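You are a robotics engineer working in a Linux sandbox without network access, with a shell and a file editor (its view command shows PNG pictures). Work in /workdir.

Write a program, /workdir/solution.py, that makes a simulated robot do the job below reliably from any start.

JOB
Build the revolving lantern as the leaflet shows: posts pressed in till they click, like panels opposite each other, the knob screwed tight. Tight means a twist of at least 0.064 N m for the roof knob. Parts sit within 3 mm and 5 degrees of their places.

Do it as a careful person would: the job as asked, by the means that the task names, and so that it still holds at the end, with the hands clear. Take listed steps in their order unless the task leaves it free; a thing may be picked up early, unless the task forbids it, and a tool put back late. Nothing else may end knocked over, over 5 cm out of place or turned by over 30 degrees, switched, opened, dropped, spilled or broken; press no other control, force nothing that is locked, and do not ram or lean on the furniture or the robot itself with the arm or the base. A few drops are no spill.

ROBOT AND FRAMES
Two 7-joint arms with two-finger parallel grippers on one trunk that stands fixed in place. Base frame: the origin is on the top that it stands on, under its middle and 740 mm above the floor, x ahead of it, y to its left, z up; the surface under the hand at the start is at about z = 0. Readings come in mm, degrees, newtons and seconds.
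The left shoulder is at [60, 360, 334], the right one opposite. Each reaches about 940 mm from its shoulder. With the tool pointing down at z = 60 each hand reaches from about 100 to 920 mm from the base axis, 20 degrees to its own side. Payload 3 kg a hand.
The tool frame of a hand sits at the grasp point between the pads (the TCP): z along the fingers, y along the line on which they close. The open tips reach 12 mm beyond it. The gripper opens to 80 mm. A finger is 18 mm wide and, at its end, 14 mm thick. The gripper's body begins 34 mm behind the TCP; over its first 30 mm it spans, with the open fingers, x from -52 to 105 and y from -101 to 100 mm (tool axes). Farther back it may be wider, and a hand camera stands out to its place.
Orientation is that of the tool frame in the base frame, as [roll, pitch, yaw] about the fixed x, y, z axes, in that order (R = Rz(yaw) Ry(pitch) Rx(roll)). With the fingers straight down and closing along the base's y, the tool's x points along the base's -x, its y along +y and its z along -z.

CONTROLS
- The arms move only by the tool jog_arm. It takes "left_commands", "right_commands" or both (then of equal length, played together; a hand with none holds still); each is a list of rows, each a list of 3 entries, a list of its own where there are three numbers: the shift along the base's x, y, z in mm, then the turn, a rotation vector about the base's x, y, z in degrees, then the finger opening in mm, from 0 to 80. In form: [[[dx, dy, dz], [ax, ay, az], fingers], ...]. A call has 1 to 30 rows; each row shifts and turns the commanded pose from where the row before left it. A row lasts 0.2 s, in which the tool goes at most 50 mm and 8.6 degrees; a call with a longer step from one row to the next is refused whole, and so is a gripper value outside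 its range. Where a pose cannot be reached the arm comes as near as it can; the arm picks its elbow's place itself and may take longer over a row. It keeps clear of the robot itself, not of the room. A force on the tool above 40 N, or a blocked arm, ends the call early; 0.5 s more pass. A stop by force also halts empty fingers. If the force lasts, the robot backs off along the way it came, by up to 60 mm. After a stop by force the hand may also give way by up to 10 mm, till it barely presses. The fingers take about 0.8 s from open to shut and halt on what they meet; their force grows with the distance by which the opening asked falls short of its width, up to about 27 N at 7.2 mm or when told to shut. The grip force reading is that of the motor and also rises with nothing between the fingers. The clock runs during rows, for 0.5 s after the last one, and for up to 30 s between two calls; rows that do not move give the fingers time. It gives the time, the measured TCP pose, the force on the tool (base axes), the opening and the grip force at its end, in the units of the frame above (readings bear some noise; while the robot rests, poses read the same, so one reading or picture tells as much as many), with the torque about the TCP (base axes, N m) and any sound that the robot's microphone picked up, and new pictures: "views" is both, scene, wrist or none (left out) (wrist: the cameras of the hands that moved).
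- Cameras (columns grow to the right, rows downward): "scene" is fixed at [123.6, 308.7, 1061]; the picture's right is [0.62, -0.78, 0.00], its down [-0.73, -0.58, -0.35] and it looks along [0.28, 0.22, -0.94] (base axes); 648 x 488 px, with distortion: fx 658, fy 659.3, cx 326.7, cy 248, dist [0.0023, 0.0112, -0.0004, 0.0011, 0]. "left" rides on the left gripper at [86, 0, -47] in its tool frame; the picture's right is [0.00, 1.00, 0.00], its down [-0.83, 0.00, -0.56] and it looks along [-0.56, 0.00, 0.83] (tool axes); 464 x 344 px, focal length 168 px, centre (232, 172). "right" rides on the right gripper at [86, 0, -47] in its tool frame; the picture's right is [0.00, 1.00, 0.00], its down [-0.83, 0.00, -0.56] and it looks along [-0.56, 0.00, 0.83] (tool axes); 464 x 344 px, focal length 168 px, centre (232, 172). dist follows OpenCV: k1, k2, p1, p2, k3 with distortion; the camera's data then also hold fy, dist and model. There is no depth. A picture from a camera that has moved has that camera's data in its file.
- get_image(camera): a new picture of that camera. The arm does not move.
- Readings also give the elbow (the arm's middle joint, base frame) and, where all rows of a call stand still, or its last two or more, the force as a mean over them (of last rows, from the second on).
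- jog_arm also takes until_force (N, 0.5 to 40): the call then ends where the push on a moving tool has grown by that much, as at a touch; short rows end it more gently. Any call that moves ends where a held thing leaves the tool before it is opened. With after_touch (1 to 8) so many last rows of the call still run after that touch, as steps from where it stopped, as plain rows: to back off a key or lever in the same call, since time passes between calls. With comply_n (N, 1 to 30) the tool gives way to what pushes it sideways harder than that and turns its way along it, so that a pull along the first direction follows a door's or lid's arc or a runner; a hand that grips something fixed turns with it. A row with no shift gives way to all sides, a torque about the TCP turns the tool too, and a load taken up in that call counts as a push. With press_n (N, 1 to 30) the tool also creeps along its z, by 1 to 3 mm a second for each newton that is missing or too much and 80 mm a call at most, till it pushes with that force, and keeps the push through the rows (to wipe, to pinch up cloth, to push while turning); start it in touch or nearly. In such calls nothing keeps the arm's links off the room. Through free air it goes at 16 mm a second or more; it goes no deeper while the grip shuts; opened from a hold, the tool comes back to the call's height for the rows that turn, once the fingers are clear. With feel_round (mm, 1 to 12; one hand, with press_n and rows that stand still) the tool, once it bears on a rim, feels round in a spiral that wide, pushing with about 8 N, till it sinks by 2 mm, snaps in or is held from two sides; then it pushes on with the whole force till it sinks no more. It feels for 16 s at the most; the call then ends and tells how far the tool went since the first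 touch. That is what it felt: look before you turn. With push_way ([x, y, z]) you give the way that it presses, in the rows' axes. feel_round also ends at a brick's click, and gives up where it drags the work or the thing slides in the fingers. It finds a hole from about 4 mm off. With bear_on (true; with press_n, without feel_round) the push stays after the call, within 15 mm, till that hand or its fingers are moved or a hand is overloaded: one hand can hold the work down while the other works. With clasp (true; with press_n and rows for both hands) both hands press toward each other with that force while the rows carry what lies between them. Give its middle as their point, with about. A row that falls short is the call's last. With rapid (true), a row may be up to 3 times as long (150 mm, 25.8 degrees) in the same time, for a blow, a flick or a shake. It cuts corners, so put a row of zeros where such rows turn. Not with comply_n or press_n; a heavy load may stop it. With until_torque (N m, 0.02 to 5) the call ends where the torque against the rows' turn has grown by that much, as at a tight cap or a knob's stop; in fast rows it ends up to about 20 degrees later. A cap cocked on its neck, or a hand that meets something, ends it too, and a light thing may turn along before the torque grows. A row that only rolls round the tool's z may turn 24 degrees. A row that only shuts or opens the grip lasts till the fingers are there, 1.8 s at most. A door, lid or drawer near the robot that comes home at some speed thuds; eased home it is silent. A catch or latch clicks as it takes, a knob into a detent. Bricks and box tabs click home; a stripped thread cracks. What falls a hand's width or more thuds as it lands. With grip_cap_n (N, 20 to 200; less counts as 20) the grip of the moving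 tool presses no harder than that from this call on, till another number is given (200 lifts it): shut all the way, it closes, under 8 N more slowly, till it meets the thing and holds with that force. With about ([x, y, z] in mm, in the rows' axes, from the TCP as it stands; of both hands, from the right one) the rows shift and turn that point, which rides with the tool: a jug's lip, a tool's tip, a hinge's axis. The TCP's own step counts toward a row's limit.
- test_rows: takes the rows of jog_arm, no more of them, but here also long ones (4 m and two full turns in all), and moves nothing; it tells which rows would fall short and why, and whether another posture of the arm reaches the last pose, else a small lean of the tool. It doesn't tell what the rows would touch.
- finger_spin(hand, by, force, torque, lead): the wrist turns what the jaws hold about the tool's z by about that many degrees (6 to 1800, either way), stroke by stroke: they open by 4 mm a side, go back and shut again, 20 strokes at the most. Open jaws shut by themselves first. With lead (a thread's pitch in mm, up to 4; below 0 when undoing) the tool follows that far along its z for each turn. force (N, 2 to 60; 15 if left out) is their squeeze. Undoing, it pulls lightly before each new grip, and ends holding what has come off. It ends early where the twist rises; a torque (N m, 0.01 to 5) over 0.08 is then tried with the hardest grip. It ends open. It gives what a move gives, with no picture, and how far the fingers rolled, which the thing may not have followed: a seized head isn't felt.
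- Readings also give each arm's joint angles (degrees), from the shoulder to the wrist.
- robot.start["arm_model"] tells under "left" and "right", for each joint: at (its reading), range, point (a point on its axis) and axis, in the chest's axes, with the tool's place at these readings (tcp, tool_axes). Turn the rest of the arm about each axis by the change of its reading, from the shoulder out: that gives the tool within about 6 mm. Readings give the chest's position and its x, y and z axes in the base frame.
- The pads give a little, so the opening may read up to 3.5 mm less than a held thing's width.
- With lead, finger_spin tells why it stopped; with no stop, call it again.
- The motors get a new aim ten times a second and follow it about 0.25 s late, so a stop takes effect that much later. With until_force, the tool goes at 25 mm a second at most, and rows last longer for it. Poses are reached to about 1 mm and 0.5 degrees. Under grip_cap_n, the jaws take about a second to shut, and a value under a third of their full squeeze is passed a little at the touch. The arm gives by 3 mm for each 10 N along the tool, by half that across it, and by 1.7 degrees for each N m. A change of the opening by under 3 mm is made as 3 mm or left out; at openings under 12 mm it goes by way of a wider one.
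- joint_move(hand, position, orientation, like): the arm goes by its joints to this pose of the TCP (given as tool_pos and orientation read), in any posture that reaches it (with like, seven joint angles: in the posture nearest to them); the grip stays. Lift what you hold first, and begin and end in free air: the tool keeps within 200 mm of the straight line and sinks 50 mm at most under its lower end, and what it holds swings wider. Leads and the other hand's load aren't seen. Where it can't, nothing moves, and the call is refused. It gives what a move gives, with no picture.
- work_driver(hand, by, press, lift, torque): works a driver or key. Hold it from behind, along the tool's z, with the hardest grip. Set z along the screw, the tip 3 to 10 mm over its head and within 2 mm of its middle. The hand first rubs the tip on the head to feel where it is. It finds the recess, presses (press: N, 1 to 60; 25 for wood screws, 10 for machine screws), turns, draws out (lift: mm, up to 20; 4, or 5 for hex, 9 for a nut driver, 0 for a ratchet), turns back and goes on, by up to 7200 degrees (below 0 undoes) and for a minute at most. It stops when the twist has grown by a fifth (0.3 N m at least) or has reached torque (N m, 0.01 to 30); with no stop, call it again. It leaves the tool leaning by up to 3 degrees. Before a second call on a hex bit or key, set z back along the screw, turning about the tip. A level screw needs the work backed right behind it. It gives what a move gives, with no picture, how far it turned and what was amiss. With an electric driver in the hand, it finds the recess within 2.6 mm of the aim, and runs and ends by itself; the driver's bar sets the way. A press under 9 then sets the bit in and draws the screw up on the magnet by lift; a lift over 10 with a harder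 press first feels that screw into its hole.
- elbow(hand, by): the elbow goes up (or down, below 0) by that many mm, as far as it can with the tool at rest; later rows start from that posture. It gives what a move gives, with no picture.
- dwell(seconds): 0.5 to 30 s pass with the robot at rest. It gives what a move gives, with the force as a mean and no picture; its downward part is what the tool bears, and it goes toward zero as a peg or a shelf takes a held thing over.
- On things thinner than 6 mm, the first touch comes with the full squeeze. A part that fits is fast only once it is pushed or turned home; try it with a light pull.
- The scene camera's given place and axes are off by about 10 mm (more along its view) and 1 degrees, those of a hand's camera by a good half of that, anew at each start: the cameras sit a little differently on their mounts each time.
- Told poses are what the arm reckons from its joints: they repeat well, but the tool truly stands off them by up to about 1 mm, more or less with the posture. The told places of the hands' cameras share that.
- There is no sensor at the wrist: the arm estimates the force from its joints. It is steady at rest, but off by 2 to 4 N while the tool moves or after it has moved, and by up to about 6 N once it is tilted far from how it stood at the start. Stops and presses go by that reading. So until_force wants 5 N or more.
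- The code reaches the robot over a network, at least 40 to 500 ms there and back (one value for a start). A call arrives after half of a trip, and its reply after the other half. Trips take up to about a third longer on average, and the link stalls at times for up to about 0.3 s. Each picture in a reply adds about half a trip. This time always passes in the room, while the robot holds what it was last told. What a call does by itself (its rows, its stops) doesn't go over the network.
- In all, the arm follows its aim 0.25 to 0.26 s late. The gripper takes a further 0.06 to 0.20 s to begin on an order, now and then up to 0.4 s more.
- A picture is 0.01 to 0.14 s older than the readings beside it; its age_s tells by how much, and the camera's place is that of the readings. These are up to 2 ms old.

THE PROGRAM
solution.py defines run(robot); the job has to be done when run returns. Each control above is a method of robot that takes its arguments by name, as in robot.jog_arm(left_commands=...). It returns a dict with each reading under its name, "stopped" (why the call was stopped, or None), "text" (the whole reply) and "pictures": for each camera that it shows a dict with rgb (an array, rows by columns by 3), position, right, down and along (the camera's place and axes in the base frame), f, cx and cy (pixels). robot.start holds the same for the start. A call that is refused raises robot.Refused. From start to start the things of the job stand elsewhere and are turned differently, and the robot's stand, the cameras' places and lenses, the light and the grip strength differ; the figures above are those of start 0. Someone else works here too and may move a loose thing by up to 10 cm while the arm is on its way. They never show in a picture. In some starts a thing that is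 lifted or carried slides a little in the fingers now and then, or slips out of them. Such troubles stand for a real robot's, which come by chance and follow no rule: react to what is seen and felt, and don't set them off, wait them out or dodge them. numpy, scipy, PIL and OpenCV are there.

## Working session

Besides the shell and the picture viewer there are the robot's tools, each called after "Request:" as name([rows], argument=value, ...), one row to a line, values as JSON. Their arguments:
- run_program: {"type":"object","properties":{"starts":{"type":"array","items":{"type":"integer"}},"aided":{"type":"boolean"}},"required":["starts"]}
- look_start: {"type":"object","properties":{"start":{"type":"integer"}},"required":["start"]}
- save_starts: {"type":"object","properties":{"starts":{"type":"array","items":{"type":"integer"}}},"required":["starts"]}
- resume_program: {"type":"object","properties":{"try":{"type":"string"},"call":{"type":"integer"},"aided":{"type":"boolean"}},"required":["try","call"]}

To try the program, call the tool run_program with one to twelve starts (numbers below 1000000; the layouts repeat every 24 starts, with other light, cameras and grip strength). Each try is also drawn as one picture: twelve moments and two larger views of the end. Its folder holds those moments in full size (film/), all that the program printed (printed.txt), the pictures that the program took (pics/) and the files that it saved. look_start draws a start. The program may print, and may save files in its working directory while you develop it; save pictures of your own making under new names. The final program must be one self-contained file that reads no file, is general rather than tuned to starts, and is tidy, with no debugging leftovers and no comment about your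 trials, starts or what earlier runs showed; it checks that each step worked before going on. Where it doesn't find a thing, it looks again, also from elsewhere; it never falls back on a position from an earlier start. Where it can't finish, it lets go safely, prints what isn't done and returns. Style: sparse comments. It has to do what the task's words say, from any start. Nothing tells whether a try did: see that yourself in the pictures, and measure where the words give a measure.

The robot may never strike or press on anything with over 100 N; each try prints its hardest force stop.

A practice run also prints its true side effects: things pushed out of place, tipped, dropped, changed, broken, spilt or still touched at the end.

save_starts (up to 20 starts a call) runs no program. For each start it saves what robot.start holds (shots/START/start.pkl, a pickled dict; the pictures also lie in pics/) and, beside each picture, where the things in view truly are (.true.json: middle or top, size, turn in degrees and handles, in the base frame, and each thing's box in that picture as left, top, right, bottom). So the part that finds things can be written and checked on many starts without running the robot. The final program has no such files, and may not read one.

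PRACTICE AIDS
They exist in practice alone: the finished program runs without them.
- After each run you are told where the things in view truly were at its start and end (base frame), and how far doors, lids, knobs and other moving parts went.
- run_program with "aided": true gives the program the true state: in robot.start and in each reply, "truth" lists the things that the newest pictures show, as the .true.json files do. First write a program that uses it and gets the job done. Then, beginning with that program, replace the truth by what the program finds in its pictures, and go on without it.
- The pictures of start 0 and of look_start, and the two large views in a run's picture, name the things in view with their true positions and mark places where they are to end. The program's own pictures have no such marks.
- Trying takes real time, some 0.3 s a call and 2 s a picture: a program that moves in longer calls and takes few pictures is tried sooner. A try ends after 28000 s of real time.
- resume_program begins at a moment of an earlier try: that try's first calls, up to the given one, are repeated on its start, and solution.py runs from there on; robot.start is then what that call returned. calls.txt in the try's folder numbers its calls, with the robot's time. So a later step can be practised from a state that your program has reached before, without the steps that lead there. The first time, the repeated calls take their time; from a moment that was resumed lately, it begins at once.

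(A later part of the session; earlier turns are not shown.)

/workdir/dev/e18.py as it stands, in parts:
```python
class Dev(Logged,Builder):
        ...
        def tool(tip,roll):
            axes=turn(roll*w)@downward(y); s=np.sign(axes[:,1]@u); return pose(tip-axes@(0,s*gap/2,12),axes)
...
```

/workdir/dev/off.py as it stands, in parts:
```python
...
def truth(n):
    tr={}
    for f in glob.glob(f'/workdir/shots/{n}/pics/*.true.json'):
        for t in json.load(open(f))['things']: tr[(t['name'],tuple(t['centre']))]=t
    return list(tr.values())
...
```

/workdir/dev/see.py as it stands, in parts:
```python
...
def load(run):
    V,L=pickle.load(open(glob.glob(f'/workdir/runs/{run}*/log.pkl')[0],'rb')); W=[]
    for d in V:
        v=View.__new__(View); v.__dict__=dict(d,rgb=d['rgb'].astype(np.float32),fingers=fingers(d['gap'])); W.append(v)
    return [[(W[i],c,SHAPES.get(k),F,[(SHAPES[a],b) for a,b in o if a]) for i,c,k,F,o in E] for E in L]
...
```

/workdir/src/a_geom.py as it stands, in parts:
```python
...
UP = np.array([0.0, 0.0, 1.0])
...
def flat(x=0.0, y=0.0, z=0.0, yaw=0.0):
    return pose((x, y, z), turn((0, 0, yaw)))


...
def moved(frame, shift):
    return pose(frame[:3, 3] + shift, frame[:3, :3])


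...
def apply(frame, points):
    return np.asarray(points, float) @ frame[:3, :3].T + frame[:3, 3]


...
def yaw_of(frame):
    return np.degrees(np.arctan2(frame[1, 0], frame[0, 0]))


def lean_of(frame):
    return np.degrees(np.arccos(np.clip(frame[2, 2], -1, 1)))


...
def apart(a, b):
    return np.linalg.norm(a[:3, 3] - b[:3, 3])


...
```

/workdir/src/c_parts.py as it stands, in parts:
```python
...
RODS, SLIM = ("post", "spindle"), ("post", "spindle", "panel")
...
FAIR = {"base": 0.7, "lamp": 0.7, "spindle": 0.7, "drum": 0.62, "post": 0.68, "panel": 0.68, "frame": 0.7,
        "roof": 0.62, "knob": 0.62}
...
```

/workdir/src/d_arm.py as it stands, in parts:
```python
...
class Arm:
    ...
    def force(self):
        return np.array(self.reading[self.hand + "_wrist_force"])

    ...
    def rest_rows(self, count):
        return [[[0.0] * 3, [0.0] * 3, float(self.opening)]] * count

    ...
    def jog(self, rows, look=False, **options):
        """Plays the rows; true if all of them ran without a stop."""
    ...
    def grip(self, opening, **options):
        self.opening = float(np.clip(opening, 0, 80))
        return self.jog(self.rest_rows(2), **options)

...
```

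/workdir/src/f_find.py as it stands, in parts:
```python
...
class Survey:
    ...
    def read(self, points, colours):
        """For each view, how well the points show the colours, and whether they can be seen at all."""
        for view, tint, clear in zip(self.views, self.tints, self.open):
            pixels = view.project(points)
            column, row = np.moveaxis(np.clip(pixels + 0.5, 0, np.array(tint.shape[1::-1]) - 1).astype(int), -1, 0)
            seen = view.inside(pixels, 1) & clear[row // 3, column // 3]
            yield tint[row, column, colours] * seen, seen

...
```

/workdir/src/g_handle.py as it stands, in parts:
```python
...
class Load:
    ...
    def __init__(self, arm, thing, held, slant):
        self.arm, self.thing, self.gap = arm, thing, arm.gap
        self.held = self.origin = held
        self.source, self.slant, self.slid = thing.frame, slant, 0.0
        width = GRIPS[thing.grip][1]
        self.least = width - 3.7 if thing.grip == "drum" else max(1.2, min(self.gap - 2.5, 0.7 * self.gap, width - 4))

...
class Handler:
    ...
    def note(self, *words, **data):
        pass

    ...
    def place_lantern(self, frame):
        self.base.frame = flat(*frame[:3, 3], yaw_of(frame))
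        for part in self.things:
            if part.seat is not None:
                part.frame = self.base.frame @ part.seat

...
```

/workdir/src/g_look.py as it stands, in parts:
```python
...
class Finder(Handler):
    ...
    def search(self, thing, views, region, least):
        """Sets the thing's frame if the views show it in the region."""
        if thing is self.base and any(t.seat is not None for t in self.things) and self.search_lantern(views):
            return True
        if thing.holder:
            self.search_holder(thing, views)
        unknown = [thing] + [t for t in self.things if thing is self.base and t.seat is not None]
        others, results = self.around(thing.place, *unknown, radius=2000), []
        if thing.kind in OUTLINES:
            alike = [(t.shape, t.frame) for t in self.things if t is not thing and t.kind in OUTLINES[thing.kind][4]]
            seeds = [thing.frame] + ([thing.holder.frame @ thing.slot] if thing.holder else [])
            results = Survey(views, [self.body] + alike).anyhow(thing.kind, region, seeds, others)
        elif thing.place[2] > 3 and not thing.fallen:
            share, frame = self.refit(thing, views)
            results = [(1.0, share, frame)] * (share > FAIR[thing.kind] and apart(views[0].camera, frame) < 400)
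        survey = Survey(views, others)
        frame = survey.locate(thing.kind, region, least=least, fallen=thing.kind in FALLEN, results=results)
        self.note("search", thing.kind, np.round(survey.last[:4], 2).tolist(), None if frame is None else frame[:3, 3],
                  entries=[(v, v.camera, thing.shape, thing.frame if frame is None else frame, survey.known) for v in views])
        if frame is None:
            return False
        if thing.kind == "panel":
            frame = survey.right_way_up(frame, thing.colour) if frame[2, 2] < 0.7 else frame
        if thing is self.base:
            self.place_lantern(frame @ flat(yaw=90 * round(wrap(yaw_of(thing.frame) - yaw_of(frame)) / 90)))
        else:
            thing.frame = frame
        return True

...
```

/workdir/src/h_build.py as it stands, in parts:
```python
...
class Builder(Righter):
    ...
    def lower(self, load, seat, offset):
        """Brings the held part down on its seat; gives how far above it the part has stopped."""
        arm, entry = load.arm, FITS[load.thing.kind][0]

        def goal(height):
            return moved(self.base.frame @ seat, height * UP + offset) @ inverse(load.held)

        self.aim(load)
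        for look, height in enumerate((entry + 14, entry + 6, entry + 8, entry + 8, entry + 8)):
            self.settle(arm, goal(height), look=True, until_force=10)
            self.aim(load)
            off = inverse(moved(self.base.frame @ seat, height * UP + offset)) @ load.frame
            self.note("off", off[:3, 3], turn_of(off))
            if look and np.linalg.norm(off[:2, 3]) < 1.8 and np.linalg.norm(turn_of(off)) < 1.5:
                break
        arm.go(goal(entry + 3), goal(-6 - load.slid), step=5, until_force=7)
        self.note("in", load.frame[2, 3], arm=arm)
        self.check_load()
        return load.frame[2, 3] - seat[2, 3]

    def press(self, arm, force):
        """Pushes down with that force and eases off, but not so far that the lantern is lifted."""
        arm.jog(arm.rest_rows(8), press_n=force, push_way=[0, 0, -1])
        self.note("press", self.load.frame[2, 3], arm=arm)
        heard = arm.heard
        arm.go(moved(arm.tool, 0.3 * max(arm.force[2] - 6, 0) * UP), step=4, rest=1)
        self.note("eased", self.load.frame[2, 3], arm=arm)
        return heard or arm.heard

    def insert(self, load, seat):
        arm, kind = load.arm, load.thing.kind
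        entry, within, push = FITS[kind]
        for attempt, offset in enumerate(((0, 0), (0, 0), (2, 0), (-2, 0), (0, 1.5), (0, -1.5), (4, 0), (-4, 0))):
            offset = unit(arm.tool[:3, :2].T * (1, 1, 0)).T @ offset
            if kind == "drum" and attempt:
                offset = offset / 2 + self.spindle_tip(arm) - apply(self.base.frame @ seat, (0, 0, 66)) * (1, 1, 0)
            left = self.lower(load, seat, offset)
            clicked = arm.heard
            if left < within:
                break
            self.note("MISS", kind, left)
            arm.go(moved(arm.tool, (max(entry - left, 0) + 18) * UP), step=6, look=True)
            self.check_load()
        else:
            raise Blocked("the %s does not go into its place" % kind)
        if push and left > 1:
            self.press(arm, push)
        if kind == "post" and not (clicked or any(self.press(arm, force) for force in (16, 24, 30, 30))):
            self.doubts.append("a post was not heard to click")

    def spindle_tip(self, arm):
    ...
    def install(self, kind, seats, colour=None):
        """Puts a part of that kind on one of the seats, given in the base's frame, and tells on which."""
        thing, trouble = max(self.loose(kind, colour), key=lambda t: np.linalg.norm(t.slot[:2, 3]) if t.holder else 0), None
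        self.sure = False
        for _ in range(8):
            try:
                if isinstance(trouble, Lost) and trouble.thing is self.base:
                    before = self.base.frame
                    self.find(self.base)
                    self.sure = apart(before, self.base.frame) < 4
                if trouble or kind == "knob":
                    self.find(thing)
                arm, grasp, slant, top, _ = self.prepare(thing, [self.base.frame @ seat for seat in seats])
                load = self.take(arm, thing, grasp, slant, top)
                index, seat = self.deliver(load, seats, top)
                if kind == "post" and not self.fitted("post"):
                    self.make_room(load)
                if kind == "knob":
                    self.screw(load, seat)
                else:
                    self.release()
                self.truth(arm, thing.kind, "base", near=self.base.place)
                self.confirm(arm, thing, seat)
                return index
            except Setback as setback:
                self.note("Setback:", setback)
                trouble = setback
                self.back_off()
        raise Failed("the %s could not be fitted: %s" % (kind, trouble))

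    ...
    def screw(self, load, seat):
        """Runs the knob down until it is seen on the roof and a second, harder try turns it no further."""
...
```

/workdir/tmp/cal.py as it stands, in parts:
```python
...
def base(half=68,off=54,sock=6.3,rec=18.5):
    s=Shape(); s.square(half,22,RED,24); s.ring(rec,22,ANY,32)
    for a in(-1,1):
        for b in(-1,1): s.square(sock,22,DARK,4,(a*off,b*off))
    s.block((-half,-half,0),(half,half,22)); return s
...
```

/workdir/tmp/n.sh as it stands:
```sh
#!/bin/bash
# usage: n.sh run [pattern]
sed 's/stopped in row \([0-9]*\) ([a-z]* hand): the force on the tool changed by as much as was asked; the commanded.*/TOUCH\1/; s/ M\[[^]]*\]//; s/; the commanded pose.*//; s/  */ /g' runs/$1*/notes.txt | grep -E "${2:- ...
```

View /workdir/runs/040_start6/film.png

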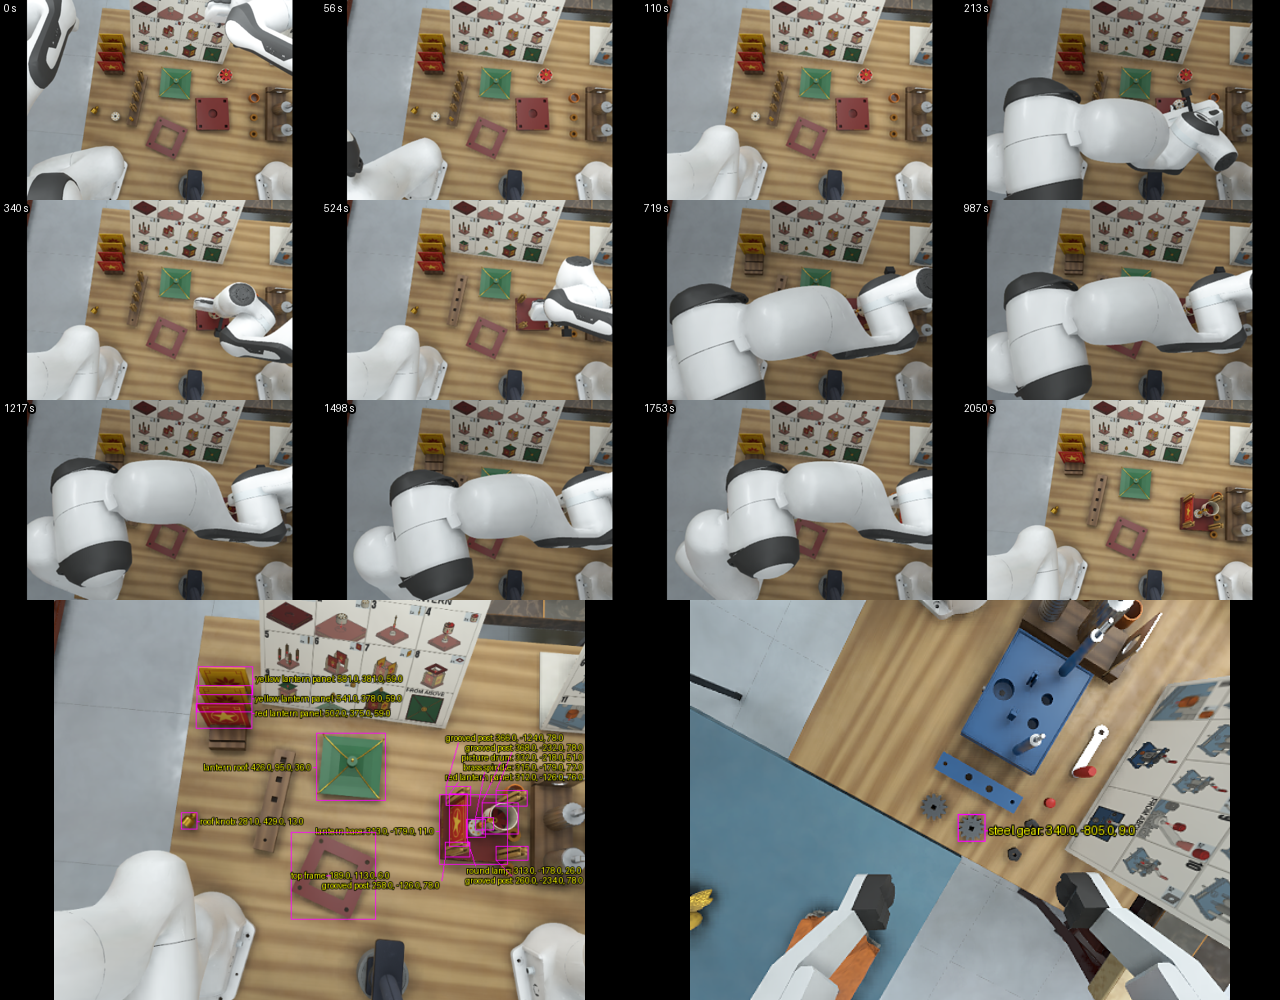

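```bash
cd /workdir; python3 dev/see.py 040_start6 43r,44r,54r,64r,73r,80r 3 420; bash tmp/n.sh 040_start6 . 150 | grep -B22 "seat drum" | grep -v -E "^(posture| no)"; bash tmp/n.sh 040_start8 . 220 | grep -v -E "^(posture| no)" | tail -32
```

```text
== right 0.88 tilt 0 yaw 180 [0. 0.] 
#26 refit drum [-0.57 0.06 0.19 0. -0. -0.01] 0.85
#27 refit drum [-0.38 0.11 0.22 0.01 -0. -0.01] 0.87
down [-0.14 0.4 0.52] r t316 [ 471.2 -115.1 38.9] F[ 0.4 -1.6 0.1] gap 76.0/0 
shut r t318 [ 470.7 -115.2 39.1] F[-0.2 -0.1 0.5] gap 55.3/20 
== right 2.38 tilt 0 yaw 175 [0. 0.] 
#28 held drum 0.75 1.55 1.55
 err drum [ 0.1 0.6 -0.2] tilt 0 1.1
#29 lantern [-0.2 -0.52 -0.19 0. -0. 0.02] 0.93
#30 held drum 0.78 1.60 1.60
 err drum [-0.5 0. 0. ] tilt 1 0.1
#31 lantern [ 0.15 0.08 -0.2 0. -0. 0.03] 0.91
off [ 0.35 -0.16 0.21] [-0.12 0.07 -0.24]
#32 held drum 0.82 1.64 1.64
 err drum [-0.8 0.2 -0.1] tilt 1 0.1
#33 lantern [-0.18 -0.23 -0.31 0. -0. 0.02] 0.91
off [-0.74 -0.21 0.26] [-0.13 0.06 0.24]
in 57.74 r t339 [305.5 -73.4 97.1] F[ 0.3 -0.4 1.2] gap 56.3/25 TOUCH17
 truth lantern base [306.0, -74.0, 11.0] -85.00 0 [0.0, 22.0]
 truth picture drum [306.0, -74.0, 87.0] 89.00 0 [58.0, 116.0]
#34 lantern [ 0.32 0.28 -0.34 0. -0.01 0.06] 0.93
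#35 leaning drum [ 0.21 -0.21 1.04 0.14 -0.3 -0. ] 0.74
seat drum 0.74 [ 0.08 -0.28 1.04] [ 0.17 -0.29 -0. ]
Setback: the lamp could not be reached: the left hand could not get to [203. 476. 79.]
UNWOUND left 1.83 [-38. -14. -1. 126. -0. 79. 0.] l t170 [402.3 636.8 379.9] F[-2.8 0.8 0.6] gap 51.6/0 
#6 search lamp [[0.88, 0.8, 176.74], [0.88, 0.79, 0.0], [0.88, 0.67, 180.0]] [200.14 472.48 3.3 ]
 truth round lamp [199.0, 473.0, 12.0] 167.00 0 [0.0, 24.0]
found lamp [199.46 472.41 15.28] 3.26
== left 12.60 tilt 22 yaw -160 [-0.21 0.87] 
#7 refit lamp [-1.03 0.46 -0.03 -0. 0. -0.09] 0.85
short l t203 [194.6 510.2 86.9] F[-0.8 0.7 2.9] gap 51.6/0 TOUCH4
Setback: the lamp could not be reached: the left hand could not get to [194. 507. 82.]
UNWOUND left 2.01 [-56. -14. -1. 126. -0. 79. 0.] l t213 [294.9 731.8 380.7] F[-0.2 -1.2 0.4] gap 51.6/0 
#8 refit lamp [ 0.82 -0.35 -0.05 -0. -0. -0.27] 0.83
 truth round lamp [199.0, 473.0, 12.0] 167.00 0 [0.0, 24.0]
found lamp [198.43 472.87 15.25] 3.26
EXC amp", [flat(z=14)])
 ~~~~~~~~~~~~^^^^^^^^^^^^^^^^^^^^^^
 File "solution.py", line 2007, in install
 self.find(thing)
 ~~~~~~~~~^^^^^^^
 File "solution.py", line 2215, in find
 try: super().find(thing,least)
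 ~~~~~~~~~~~~^^^^^^^^^^^^^
 File "solution.py", line 1755, in find
 if self.search_near(thing, least):
 ~~~~~~~~~~~~~~~~^^^^^^^^^^^^^^
 File "solution.py", line 1751, in search_near
 return bool(views) and self.search(thing, views, self.table & near, least)
 ~~~~~~~~~~~^^^^^^^^^^^^^^^^^^^^^^^^^^^^^^^^^^^^^^^^
 File "solution.py", line 1727, in search
 results = [(1.0, share, frame)] * (share > FAIR[thing.kind] and apart(views[0].camera, frame) < 400)
 ~~~~~~~~~~~~~~~~~~~~~~^~~~~~~~~~~~~~~~~~~~~~~~~~~~~~~~~~~~~~~~~~~~~~~~~~~~~~~~~~~~~~~~~~~~
TypeError: can't multiply sequence by non-int of type 'numpy.bool'
doubts []
```

View /workdir/tmp/a.png

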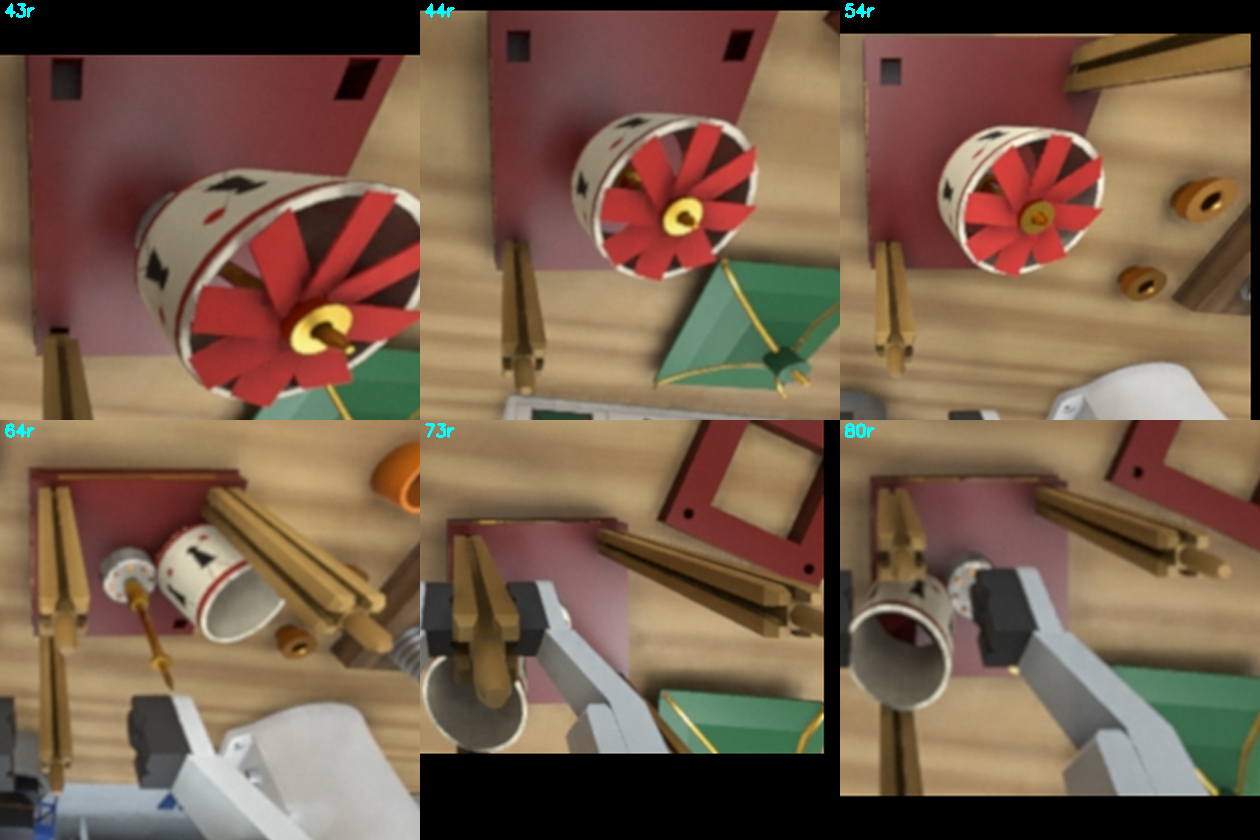

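```bash
cd /workdir; awk '$2>476 && $2<486' runs/040_start6/calls.txt; cat > solution.py <<'E'
import numpy as np
def run(robot):
    def show(tag,r):
        p=robot.get_image(camera='right')
        T={t['name']:t for t in p.get('truth',[])}
        d=T.get('picture drum'); b=T.get('lantern base')
        print(tag,r['right_tool_pos'],r['right_wrist_force'],b and (b['centre'],b['tilt'],b['foot_top_z']),d and (d['centre'],d['tilt']))
        return d and d['tilt']>15
    def go(dz,gap,n=1,rest=1,**k): return robot.jog_arm(right_commands=[[[0,0,dz/n],[0,0,0],gap]]*n+[[[0,0,0],[0,0,0],gap]]*rest,**k)
    r=robot.start
    print(r['text'][-500:])
    show('after touch',r)
    r=go(-3,0.0,3); show('pushed',r)
    r=go(0,32.0); show('open',r)
E
```

```text
215 478.1 s jog_arm
216 480.9 s jog_arm
217 482.4 s jog_arm
218 484.4 s jog_arm
```

Request:
resume_program(try="040_start6", call=216, aided=true)

```text
start 6: the program ran to its end; ended at 487 s after 5 calls; force stops 0; side effects: none; picture: runs/041_start6/film.png
truly, at the start (base frame, mm): lantern base middle [306.0, -74.0, 11.0], turned -85.0 degrees; red lantern panel middle [462.0, 373.0, 59.0], turned -86.0 degrees; yellow lantern panel middle [542.0, 378.0, 59.0], turned -86.0 degrees; red lantern panel middle [502.0, 376.0, 59.0], turned -86.0 degrees; yellow lantern panel middle [582.0, 381.0, 59.0], turned -86.0 degrees; round lamp middle [257.0, 339.0, 12.0], turned -40.0 degrees; brass spindle middle [248.0, 265.0, 56.0], turned -97.0 degrees; picture drum middle [472.0, -116.0, 29.0], turned 94.0 degrees; top frame middle [189.0, 113.0, 6.0], turned -110.0 degrees; lantern roof middle [426.0, 95.0, 36.0], turned -90.0 degrees; grooved post middle [427.0, 244.0, 75.0], turned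 -97.0 degrees; grooved post middle [382.0, 249.0, 75.0], turned -97.0 degrees; grooved post middle [338.0, 254.0, 75.0], turned -97.0 degrees; grooved post middle [293.0, 259.0, 75.0], turned -97.0 degrees; roof knob middle [281.0, 429.0, 13.0], turned -29.0 degrees; lantern leaflet middle [643.0, 93.0, 133.0], turned -93.0 degrees
truly, at the end (base frame, mm): lantern base middle [305.0, -73.0, 11.0], turned -85.0 degrees; red lantern panel middle [462.0, 373.0, 59.0], turned -86.0 degrees; yellow lantern panel middle [542.0, 378.0, 59.0], turned -86.0 degrees; red lantern panel middle [502.0, 376.0, 59.0], turned -86.0 degrees; yellow lantern panel middle [582.0, 381.0, 59.0], turned -86.0 degrees; round lamp middle [306.0, -74.0, 26.0], turned 108.0 degrees; brass spindle middle [306.0, -74.0, 72.0], turned -51.0 degrees; picture drum middle [325.0, -119.0, 52.0], turned -134.0 degrees; top frame middle [189.0, 113.0, 6.0], turned -110.0 degrees; lantern roof middle [426.0, 95.0, 36.0], turned -90.0 degrees; grooved post middle [364.0, -122.0, 78.0], turned 95.0 degrees; grooved post middle [354.0, -14.0, 78.0], turned -84.0 degrees; grooved post middle [338.0, 254.0, 75.0], turned -97.0 degrees; grooved post middle [247.0, -24.0, 78.0], turned -85.0 degrees; roof knob middle [281.0, 429.0, 13.0], turned -29.0 degrees; juice strainer middle [390.0, -250.0, 13.0], turned -90.0 degrees
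, -0.09, 0.06]
right_finger_gap: 18.0
right_grasp_force: 41.0
right_joint angles: [22.8, 9.0, 25.5, 146.2, -9.0, 25.9, -129.6]
right_elbow: [160.0, -280.0, 633.8]
right joints allow a turn about the tool's z of: [260.0, -110.0]
chest position: [-0.2, 0.0, 334.0]
chest axes: [[1.0, 0.0, 0.0], [0.0, 1.0, 0.0], [0.0, 0.0, 1.0]]
heard: snap
stopped in row 6 (right hand): the force on the tool changed by as much as was asked; the commanded pose now lies on the row's line, as far along as the tool got
after touch [353.9, -14.1, 117.3] [1.8, 0.3, -4.3] ([305.0, -73.0, 11.0], 0, [0.0, 22.0]) ([325.0, -119.0, 52.0], 166)
pushed [354.1, -14.0, 117.3] [-0.3, -2.0, 3.6] ([305.0, -73.0, 11.0], 0, [0.0, 22.0]) ([325.0, -119.0, 52.0], 166)
open [354.0, -14.0, 117.2] [0.3, -0.1, -0.8] ([305.0, -73.0, 11.0], 0, [0.0, 22.0]) ([325.0, -119.0, 52.0], 166)
```

```bash
cd /workdir; cat > solution.py <<'E'
import numpy as np
def run(robot):
    def show(tag,r):
        p=robot.get_image(camera='right')
        T={t['name']:t for t in p.get('truth',[])}
        d=T.get('picture drum'); b=T.get('lantern base')
        print(tag,r['right_tool_pos'][2],r['right_wrist_force'],'snap'*('snap' in r['text']),b and (b['centre'],b['tilt']),d and (d['centre'],d['tilt'],d['yaw']))
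        return d and d['tilt']>15
    def go(dz,gap,n=1,rest=1,**k): return robot.jog_arm(right_commands=[[[0,0,dz/n],[0,0,0],gap]]*n+[[[0,0,0],[0,0,0],gap]]*rest,**k)
    r=robot.start
    show('hover',r)
    r=go(120.5-r['right_tool_pos'][2],0.0,6,until_force=7); show('near',r)
    for k in range(12):
        r=go(-0.8,0.0,4); show('step',r)
        if 'snap' in r['text']: break
    for k in range(14):
        r=go(0,32.0); r=go(117.3-r['right_tool_pos'][2],32.0); r=go(0,0.0)
        if show('regrip',r): return
        r=go(-10,0.0,2,0,until_force=7)
        if show('  touch',r): return
        r=go(-2,0.0,2)
E
```

```text
(no output)
```

Request:
resume_program(try="040_start6", call=215, aided=true)

```text
start 6: the program ran to its end; ended at 629 s after 119 calls; force stops 0; side effects: lt post1 is still touched; picture: runs/042_start6/film.png
truly, at the start (base frame, mm): lantern base middle [306.0, -74.0, 11.0], turned -85.0 degrees; red lantern panel middle [462.0, 373.0, 59.0], turned -86.0 degrees; yellow lantern panel middle [542.0, 378.0, 59.0], turned -86.0 degrees; red lantern panel middle [502.0, 376.0, 59.0], turned -86.0 degrees; yellow lantern panel middle [582.0, 381.0, 59.0], turned -86.0 degrees; round lamp middle [257.0, 339.0, 12.0], turned -40.0 degrees; brass spindle middle [248.0, 265.0, 56.0], turned -97.0 degrees; picture drum middle [472.0, -116.0, 29.0], turned 94.0 degrees; top frame middle [189.0, 113.0, 6.0], turned -110.0 degrees; lantern roof middle [426.0, 95.0, 36.0], turned -90.0 degrees; grooved post middle [427.0, 244.0, 75.0], turned -97.0 degrees; grooved post middle [382.0, 249.0, 75.0], turned -97.0 degrees; grooved post middle [338.0, 254.0, 75.0], turned -97.0 degrees; grooved post middle [293.0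, 259.0, 75.0], turned -97.0 degrees; roof knob middle [281.0, 429.0, 13.0], turned -29.0 degrees; lantern leaflet middle [643.0, 93.0, 133.0], turned -93.0 degrees
truly, at the end (base frame, mm): lantern base middle [305.0, -74.0, 11.0], turned -85.0 degrees; red lantern panel middle [462.0, 373.0, 59.0], turned -86.0 degrees; yellow lantern panel middle [542.0, 378.0, 59.0], turned -86.0 degrees; red lantern panel middle [502.0, 376.0, 59.0], turned -86.0 degrees; yellow lantern panel middle [582.0, 381.0, 59.0], turned -86.0 degrees; round lamp middle [307.0, -73.0, 26.0], turned 107.0 degrees; picture drum middle [303.0, -76.0, 87.0], turned 79.0 degrees; top frame middle [189.0, 113.0, 6.0], turned -110.0 degrees; lantern roof middle [426.0, 95.0, 36.0], turned -90.0 degrees; grooved post middle [364.0, -123.0, 78.0], turned 95.0 degrees; grooved post middle [354.0, -15.0, 78.0], turned -85.0 degrees; grooved post middle [338.0, 254.0, 75.0], turned -97.0 degrees; grooved post middle [247.0, -25.0, 78.0], turned -85.0 degrees; roof knob middle [281.0, 429.0, 13.0], turned -29.0 degrees; juice strainer middle [390.0, -250.0, 13.0], turned -90.0 degrees; bronze bush middle [305.0, -250.0, 11.0], turned -90.0 degrees
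1.0, -0.4]  ([305.0, -74.0, 11.0], 0) ([307.0, -73.0, 87.0], 0, 78.0)
  touch 117.3 [0.4, 0.1, 0.7]  ([305.0, -74.0, 11.0], 0) ([304.0, -73.0, 87.0], 2, 78.0)
regrip 115.1 [-0.2, -0.4, -0.2]  ([305.0, -74.0, 11.0], 0) ([304.0, -73.0, 87.0], 2, 78.0)
  touch 115.1 [-1.1, 0.7, -0.5]  ([305.0, -74.0, 11.0], 0) ([304.0, -74.0, 87.0], 2, 78.0)
regrip 115.1 [-1.3, 1.0, -1.0]  ([305.0, -74.0, 11.0], 0) ([304.0, -74.0, 87.0], 2, 78.0)
  touch 115.1 [-1.6, 0.2, -0.1]  ([305.0, -74.0, 11.0], 0) ([304.0, -74.0, 87.0], 3, 78.0)
regrip 115.0 [-0.2, -0.4, 0.4]  ([305.0, -74.0, 11.0], 0) ([304.0, -74.0, 87.0], 3, 78.0)
  touch 115.0 [0.1, 0.0, 0.4]  ([305.0, -74.0, 11.0], 0) ([304.0, -75.0, 87.0], 3, 79.0)
regrip 115.0 [0.0, 0.6, -0.5]  ([306.0, -74.0, 11.0], 0) ([304.0, -75.0, 87.0], 3, 79.0)
  touch 115.0 [-1.1, 0.5, -0.5]  ([305.0, -74.0, 11.0], 0) ([304.0, -75.0, 87.0], 3, 79.0)
regrip 115.0 [-0.2, -0.3, -0.9]  ([305.0, -74.0, 11.0], 0) ([304.0, -75.0, 87.0], 3, 79.0)
  touch 115.0 [-0.5, 0.0, -0.3]  ([305.0, -74.0, 11.0], 0) ([304.0, -75.0, 87.0], 3, 79.0)
regrip 114.9 [-0.3, 0.2, -0.5]  ([305.0, -74.0, 11.0], 0) ([304.0, -75.0, 87.0], 3, 79.0)
  touch 114.9 [0.4, 0.2, 0.6]  ([305.0, -74.0, 11.0], 0) ([304.0, -75.0, 87.0], 3, 79.0)
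regrip 114.9 [0.2, 0.5, 0.2]  ([305.0, -74.0, 11.0], 0) ([304.0, -75.0, 87.0], 3, 79.0)
  touch 114.9 [0.9, 0.9, 0.1]  ([305.0, -74.0, 11.0], 0) ([304.0, -75.0, 87.0], 3, 79.0)
regrip 115.9 [1.2, -1.6, -0.5]  ([305.0, -74.0, 11.0], 0) ([304.0, -75.0, 87.0], 3, 79.0)
  touch 115.9 [0.7, -0.5, -0.2]  ([305.0, -74.0, 11.0], 0) ([304.0, -75.0, 87.0], 3, 79.0)
regrip 115.8 [0.8, -0.5, 0.1]  ([305.0, -74.0, 11.0], 0) ([303.0, -75.0, 87.0], 3, 79.0)
  touch 115.8 [0.5, 0.5, 0.5]  ([305.0, -74.0, 11.0], 0) ([303.0, -75.0, 87.0], 3, 79.0)
regrip 115.8 [0.0, -0.2, 0.1]  ([305.0, -74.0, 11.0], 0) ([303.0, -75.0, 87.0], 3, 79.0)
  touch 115.8 [1.0, -0.4, -1.0]  ([305.0, -74.0, 11.0], 0) ([303.0, -75.0, 87.0], 3, 79.0)
regrip 115.8 [0.2, -0.4, -1.3]  ([305.0, -74.0, 11.0], 0) ([303.0, -75.0, 87.0], 3, 79.0)
  touch 115.8 [-0.4, -0.8, -1.5]  ([305.0, -73.0, 11.0], 0) ([303.0, -75.0, 87.0], 4, 79.0)
regrip 115.6 [0.6, -1.2, -0.9]  ([306.0, -74.0, 11.0], 0) ([303.0, -75.0, 87.0], 4, 79.0)
  touch 115.6 [0.0, 0.3, -1.2]  ([306.0, -74.0, 11.0], 0) ([303.0, -75.0, 87.0], 4, 79.0)
regrip 115.5 [0.6, 0.3, -0.2]  ([305.0, -74.0, 11.0], 0) ([303.0, -75.0, 87.0], 4, 79.0)
  touch 115.5 [-0.3, -1.5, 0.9]  ([305.0, -74.0, 11.0], 0) ([303.0, -76.0, 87.0], 4, 79.0)
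```

```bash
cd /workdir; head -16 runs/042_start6/printed.txt | cut -c1-140
```

```text
hover 136.6 [-0.4, 0.0, -1.1]  ([305.0, -74.0, 11.0], 0) ([306.0, -74.0, 87.0], 0, 89.0)
near 120.5 [1.1, 0.2, -0.4]  ([305.0, -74.0, 11.0], 0) ([306.0, -74.0, 87.0], 0, 89.0)
step 119.6 [1.3, 0.1, -0.3]  ([305.0, -74.0, 11.0], 0) ([306.0, -74.0, 87.0], 0, 89.0)
step 118.4 [-0.1, 0.6, -0.6]  ([305.0, -74.0, 11.0], 0) ([306.0, -74.0, 87.0], 0, 89.0)
step 118.4 [0.0, 0.7, -0.6]  ([305.0, -74.0, 11.0], 0) ([306.0, -74.0, 87.0], 0, 89.0)
step 118.2 [0.4, -0.4, 2.5]  ([305.0, -74.0, 11.0], 0) ([306.0, -74.0, 87.0], 0, 89.0)
step 118.1 [0.4, 0.8, 4.7]  ([305.0, -74.0, 11.0], 0) ([306.0, -74.0, 87.0], 0, 89.0)
step 118.1 [0.7, 0.2, 4.4]  ([305.0, -74.0, 11.0], 0) ([306.0, -74.0, 87.0], 0, 89.0)
step 118.1 [1.4, 0.5, 7.2]  ([305.0, -74.0, 11.0], 0) ([306.0, -74.0, 87.0], 0, 89.0)
step 118.0 [-0.8, -0.7, 9.7]  ([305.0, -74.0, 11.0], 0) ([306.0, -74.0, 87.0], 0, 89.0)
step 117.4 [-3.7, -3.7, 11.8] snap ([305.0, -74.0, 11.0], 0) ([306.0, -73.0, 88.0], 9, 90.0)
regrip 117.3 [-1.1, -1.0, -0.4]  ([305.0, -74.0, 11.0], 0) ([307.0, -73.0, 87.0], 0, 78.0)
  touch 117.3 [0.4, 0.1, 0.7]  ([305.0, -74.0, 11.0], 0) ([304.0, -73.0, 87.0], 2, 78.0)
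regrip 115.1 [-0.2, -0.4, -0.2]  ([305.0, -74.0, 11.0], 0) ([304.0, -73.0, 87.0], 2, 78.0)
  touch 115.1 [-1.1, 0.7, -0.5]  ([305.0, -74.0, 11.0], 0) ([304.0, -74.0, 87.0], 2, 78.0)
regrip 115.1 [-1.3, 1.0, -1.0]  ([305.0, -74.0, 11.0], 0) ([304.0, -74.0, 87.0], 2, 78.0)
```

```bash
cd /workdir; cat > solution.py <<'E'
import numpy as np
def run(robot):
    def show(tag,r):
        p=robot.get_image(camera='right')
        T={t['name']:t for t in p.get('truth',[])}
        d=T.get('picture drum'); b=T.get('lantern base')
        P=[(t['centre'],t['tilt']) for t in p.get('truth',[]) if t['name']=='grooved post' and abs(t['centre'][0]-354)+abs(t['centre'][1]+14)<12]
        print(tag,r['right_tool_pos'][2],r['right_wrist_force'],r['right_finger_gap'],'snap'*('snap' in r['text']),b and b['tilt'],d and (d['centre'],d['tilt'],d['yaw']),P)
    def go(dz,gap,n=1,rest=1,**k): return robot.jog_arm(right_commands=[[[0,0,dz/n],[0,0,0],gap]]*n+[[[0,0,0],[0,0,0],gap]]*rest,**k)
    r=robot.start
    r=go(120-r['right_tool_pos'][2],0.0,6,until_force=7); show('near',r)
    r=go(0,32.0); show('open',r)
    r=go(149-r['right_tool_pos'][2],32.0,2); r=go(0,10.0); show('over',r)
    for f in (16,24,30):
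        r=go(0,10.0,1,9,press_n=f,push_way=[0,0,-1]); show('press',r)
        if 'snap' in r['text']: break
    r=go(8,10.0,3); show('up',r)
    r=go(30,10.0,3); show('up',r)
E
```

```text
(no output)
```

Request:
resume_program(try="040_start6", call=215, aided=true)

```text
start 6: the program ran to its end; ended at 495 s after 13 calls; force stops 0; side effects: none; picture: runs/043_start6/film.png
truly, at the start (base frame, mm): lantern base middle [306.0, -74.0, 11.0], turned -85.0 degrees; red lantern panel middle [462.0, 373.0, 59.0], turned -86.0 degrees; yellow lantern panel middle [542.0, 378.0, 59.0], turned -86.0 degrees; red lantern panel middle [502.0, 376.0, 59.0], turned -86.0 degrees; yellow lantern panel middle [582.0, 381.0, 59.0], turned -86.0 degrees; round lamp middle [257.0, 339.0, 12.0], turned -40.0 degrees; brass spindle middle [248.0, 265.0, 56.0], turned -97.0 degrees; picture drum middle [472.0, -116.0, 29.0], turned 94.0 degrees; top frame middle [189.0, 113.0, 6.0], turned -110.0 degrees; lantern roof middle [426.0, 95.0, 36.0], turned -90.0 degrees; grooved post middle [427.0, 244.0, 75.0], turned -97.0 degrees; grooved post middle [382.0, 249.0, 75.0], turned -97.0 degrees; grooved post middle [338.0, 254.0, 75.0], turned -97.0 degrees; grooved post middle [293.0, 259.0, 75.0], turned -97.0 degrees; roof knob middle [281.0, 429.0, 13.0], turned -29.0 degrees; lantern leaflet middle [643.0, 93.0, 133.0], turned -93.0 degrees
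truly, at the end (base frame, mm): lantern base middle [305.0, -74.0, 11.0], turned -85.0 degrees; red lantern panel middle [462.0, 373.0, 59.0], turned -86.0 degrees; yellow lantern panel middle [542.0, 378.0, 59.0], turned -86.0 degrees; red lantern panel middle [502.0, 376.0, 59.0], turned -86.0 degrees; yellow lantern panel middle [582.0, 381.0, 59.0], turned -86.0 degrees; round lamp middle [306.0, -74.0, 26.0], turned 106.0 degrees; brass spindle middle [306.0, -74.0, 72.0], turned -58.0 degrees; picture drum middle [306.0, -74.0, 87.0], turned 89.0 degrees; top frame middle [189.0, 113.0, 6.0], turned -110.0 degrees; lantern roof middle [426.0, 95.0, 36.0], turned -90.0 degrees; grooved post middle [364.0, -123.0, 78.0], turned 95.0 degrees; grooved post middle [354.0, -15.0, 78.0], turned -85.0 degrees; grooved post middle [338.0, 254.0, 75.0], turned -97.0 degrees; grooved post middle [247.0, -25.0, 78.0], turned -85.0 degrees; roof knob middle [281.0, 429.0, 13.0], turned -29.0 degrees; juice strainer middle [390.0, -250.0, 13.0], turned -90.0 degrees
near 119.9 [0.5, -0.1, -0.8] 18.0  0 ([306.0, -74.0, 87.0], 0, 89.0) [([355.0, -15.0, 81.0], 1)]
open 119.9 [0.1, 0.6, 0.1] 32.0  0 ([306.0, -74.0, 87.0], 0, 89.0) [([354.0, -15.0, 79.0], 0)]
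over 148.5 [0.0, -0.2, -1.6] 10.1  0 ([306.0, -74.0, 87.0], 0, 89.0) [([354.0, -15.0, 79.0], 0)]
press 144.0 [-1.8, -2.2, 14.1] 10.1 snap 0 ([307.0, -74.0, 87.0], 0, 89.0) [([355.0, -15.0, 78.0], 0)]
up 145.4 [0.0, 0.2, -0.6] 10.1  0 ([306.0, -74.0, 87.0], 0, 89.0) [([354.0, -15.0, 78.0], 0)]
up 176.2 [-0.3, -0.3, -0.7] 10.1  0 ([306.0, -74.0, 87.0], 0, 89.0) [([354.0, -15.0, 78.0], 0)]
```

```bash
cd /workdir; python3 - <<'E'
def sub(f,a,b):
    s=open(f).read(); assert s.count(a)==1,(f,a,s.count(a)); open(f,'w').write(s.replace(a,b))
H='src/h_build.py'
sub(H,'''        arm.go(goal(entry + 3), goal(-6 - load.slid), step=5, until_force=7)
''','''        arm.go(goal(entry + 3), goal(2.8 if load.thing.kind == "post" else -6 - load.slid), step=5, until_force=7)
''')
sub(H,'''    def press(self, arm, force):
        """Pushes down with that force and eases off, but not so far that the lantern is lifted."""
        arm.jog(arm.rest_rows(8), press_n=force, push_way=[0, 0, -1])
        self.note("press", self.load.frame[2, 3], arm=arm)
        heard = arm.heard
        arm.go(moved(arm.tool, 0.3 * max(arm.force[2] - 6, 0) * UP), step=4, rest=1)
        self.note("eased", self.load.frame[2, 3], arm=arm)
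        return heard or arm.heard
''','''    def press(self, arm, force):
        """Pushes down with that force and eases off, but not so far that the lantern is lifted; true at a click."""
        arm.jog(arm.rest_rows(9), press_n=force, push_way=[0, 0, -1])
        self.note("press", arm=arm)
        heard = arm.heard
        arm.go(moved(arm.tool, 0.3 * max(arm.force[2] - 6, 0) * UP), step=4, rest=1)
        return heard or arm.heard

    def click(self, load):
        """Lets go of a post and presses on its shoulders; a gripped post would jerk the drum off as it snaps in."""
        arm, shoulders = load.arm, apply(load.frame, (0, 0, 124.5))
        self.load, load.thing.frame = None, moved(load.frame, -2.8 * UP)
        arm.grip(32)
        tips = apply(arm.tool, (np.clip(-40 * arm.tool[2, 0], -8, 8), 0, 12))
        arm.go(moved(arm.tool, shoulders - tips), step=15)
        arm.grip(10)
        if not (load.clicked or any(self.press(arm, force) for force in (16, 24, 30, 30))):
            self.doubts.append("a post was not heard to click")
        arm.go(moved(arm.tool, 6 * UP), step=4)
        arm.grip(32)
        arm.go(moved(arm.tool, 32 * UP), step=15, look=True)
''')
sub(H,'''            clicked = arm.heard
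''','''            load.clicked |= arm.heard
''')
sub(H,'''        if kind == "post" and not (clicked or any(self.press(arm, force) for force in (16, 24, 30, 30))):
            self.doubts.append("a post was not heard to click")
''','')
sub(H,'''                    self.screw(load, seat)
                else:''','''                    self.screw(load, seat)
                elif kind == "post":
                    self.click(load)
                else:''')
sub(H,'''self.truth(arm, thing.kind, "base", near=self.base.place)
                self.confirm''','''self.truth(arm, thing.kind, "base", "drum", near=self.base.place)
                self.confirm''')
sub('src/g_handle.py','self.source, self.slant, self.slid = thing.frame, slant, 0.0','self.source, self.slant, self.slid, self.clicked = thing.frame, slant, 0.0, False')
sub('src/g_look.py','''            results = [(1.0, share, frame)] * (share > FAIR[thing.kind] and apart(views[0].camera, frame) < 400)
''','''            if share > FAIR[thing.kind] and apart(views[0].camera, frame) < 400:
                results = [(1.0, share, frame)]
''')
sub('src/g_look.py','''        if thing is self.base:
            self.place_lantern(frame @''','''        elif thing.kind not in SLIM and lean_of(frame) < 8 and frame[2, 3] < 6:
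            frame = flat(*apply(frame, (0, 0, 10))[:2], 0, yaw_of(frame))
        if thing is self.base:
            self.place_lantern(frame @''')
E
bash tmp/n.sh 040_start8 . 200 | grep -v -E "^(posture|stock)" | head -24; grep -h -B3 -A3 "above 40\|over 40\|force on the tool w" runs/040_start46/notes.txt | cut -c1-220 | head -20; grep -n -i "force" runs/040_start46/calls.txt | head -5
```

```text
#0 lens left [-0.85 1.38 -1.62 -0.15 0.07 -0.7 1.21 -2.04 0.61] 0.95
#1 lens right [-5.56 -3.52 1.96 0.19 0.06 -0.14 0.73 -1.15 0.12] 0.95
#2 survey
#3 align [-0.69 1.07 -1.33 -0.24 -0. -0.43 -4.77 -3.41 2.08 0.19 -0.13 0.2 -0.4 0.5 -0.41 0.84 0.23 -0.24 0.77 -0.75 -0.18] 0.90
#4 align [-0.69 1.07 -1.33 -0.24 -0. -0.43 -4.77 -3.41 2.08 0.19 -0.13 0.2 -0. -0. 0. -0.17 0.06 -0.05 -0.11 0.1 0.03] 0.90
== left 11.47 tilt 25 yaw -150 [0. 0.] 
#5 refit lamp [ 0.05 1.44 0.12 0. -0. -0. ] 0.87
short l t162 [202.5 474.3 124.3] F[-0.8 -0.3 -0.9] gap 51.6/0 left hand out of reach, approached as far as the arm can: row 1 (row 1: the arm would meet the robot's body; short by 23.0 mm and 0.0 degr
Setback: the lamp could not be reached: the left hand could not get to [203. 476. 79.]
UNWOUND left 1.83 [-38. -14. -1. 126. -0. 79. 0.] l t170 [402.3 636.8 379.9] F[-2.8 0.8 0.6] gap 51.6/0 
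#6 search lamp [[0.88, 0.8, 176.74], [0.88, 0.79, 0.0], [0.88, 0.67, 180.0]] [200.14 472.48 3.3 ]
 truth round lamp [199.0, 473.0, 12.0] 167.00 0 [0.0, 24.0]
found lamp [199.46 472.41 15.28] 3.26
== left 12.60 tilt 22 yaw -160 [-0.21 0.87] 
#7 refit lamp [-1.03 0.46 -0.03 -0. 0. -0.09] 0.85
short l t203 [194.6 510.2 86.9] F[-0.8 0.7 2.9] gap 51.6/0 TOUCH4
Setback: the lamp could not be reached: the left hand could not get to [194. 507. 82.]
UNWOUND left 2.01 [-56. -14. -1. 126. -0. 79. 0.] l t213 [294.9 731.8 380.7] F[-0.2 -1.2 0.4] gap 51.6/0 
#8 refit lamp [ 0.82 -0.35 -0.05 -0. -0. -0.27] 0.83
 truth round lamp [199.0, 473.0, 12.0] 167.00 0 [0.0, 24.0]
found lamp [198.43 472.87 15.25] 3.26
EXC amp", [flat(z=14)])
 ~~~~~~~~~~~~^^^^^^^^^^^^^^^^^^^^^^
 File "solution.py", line 2007, in install
```

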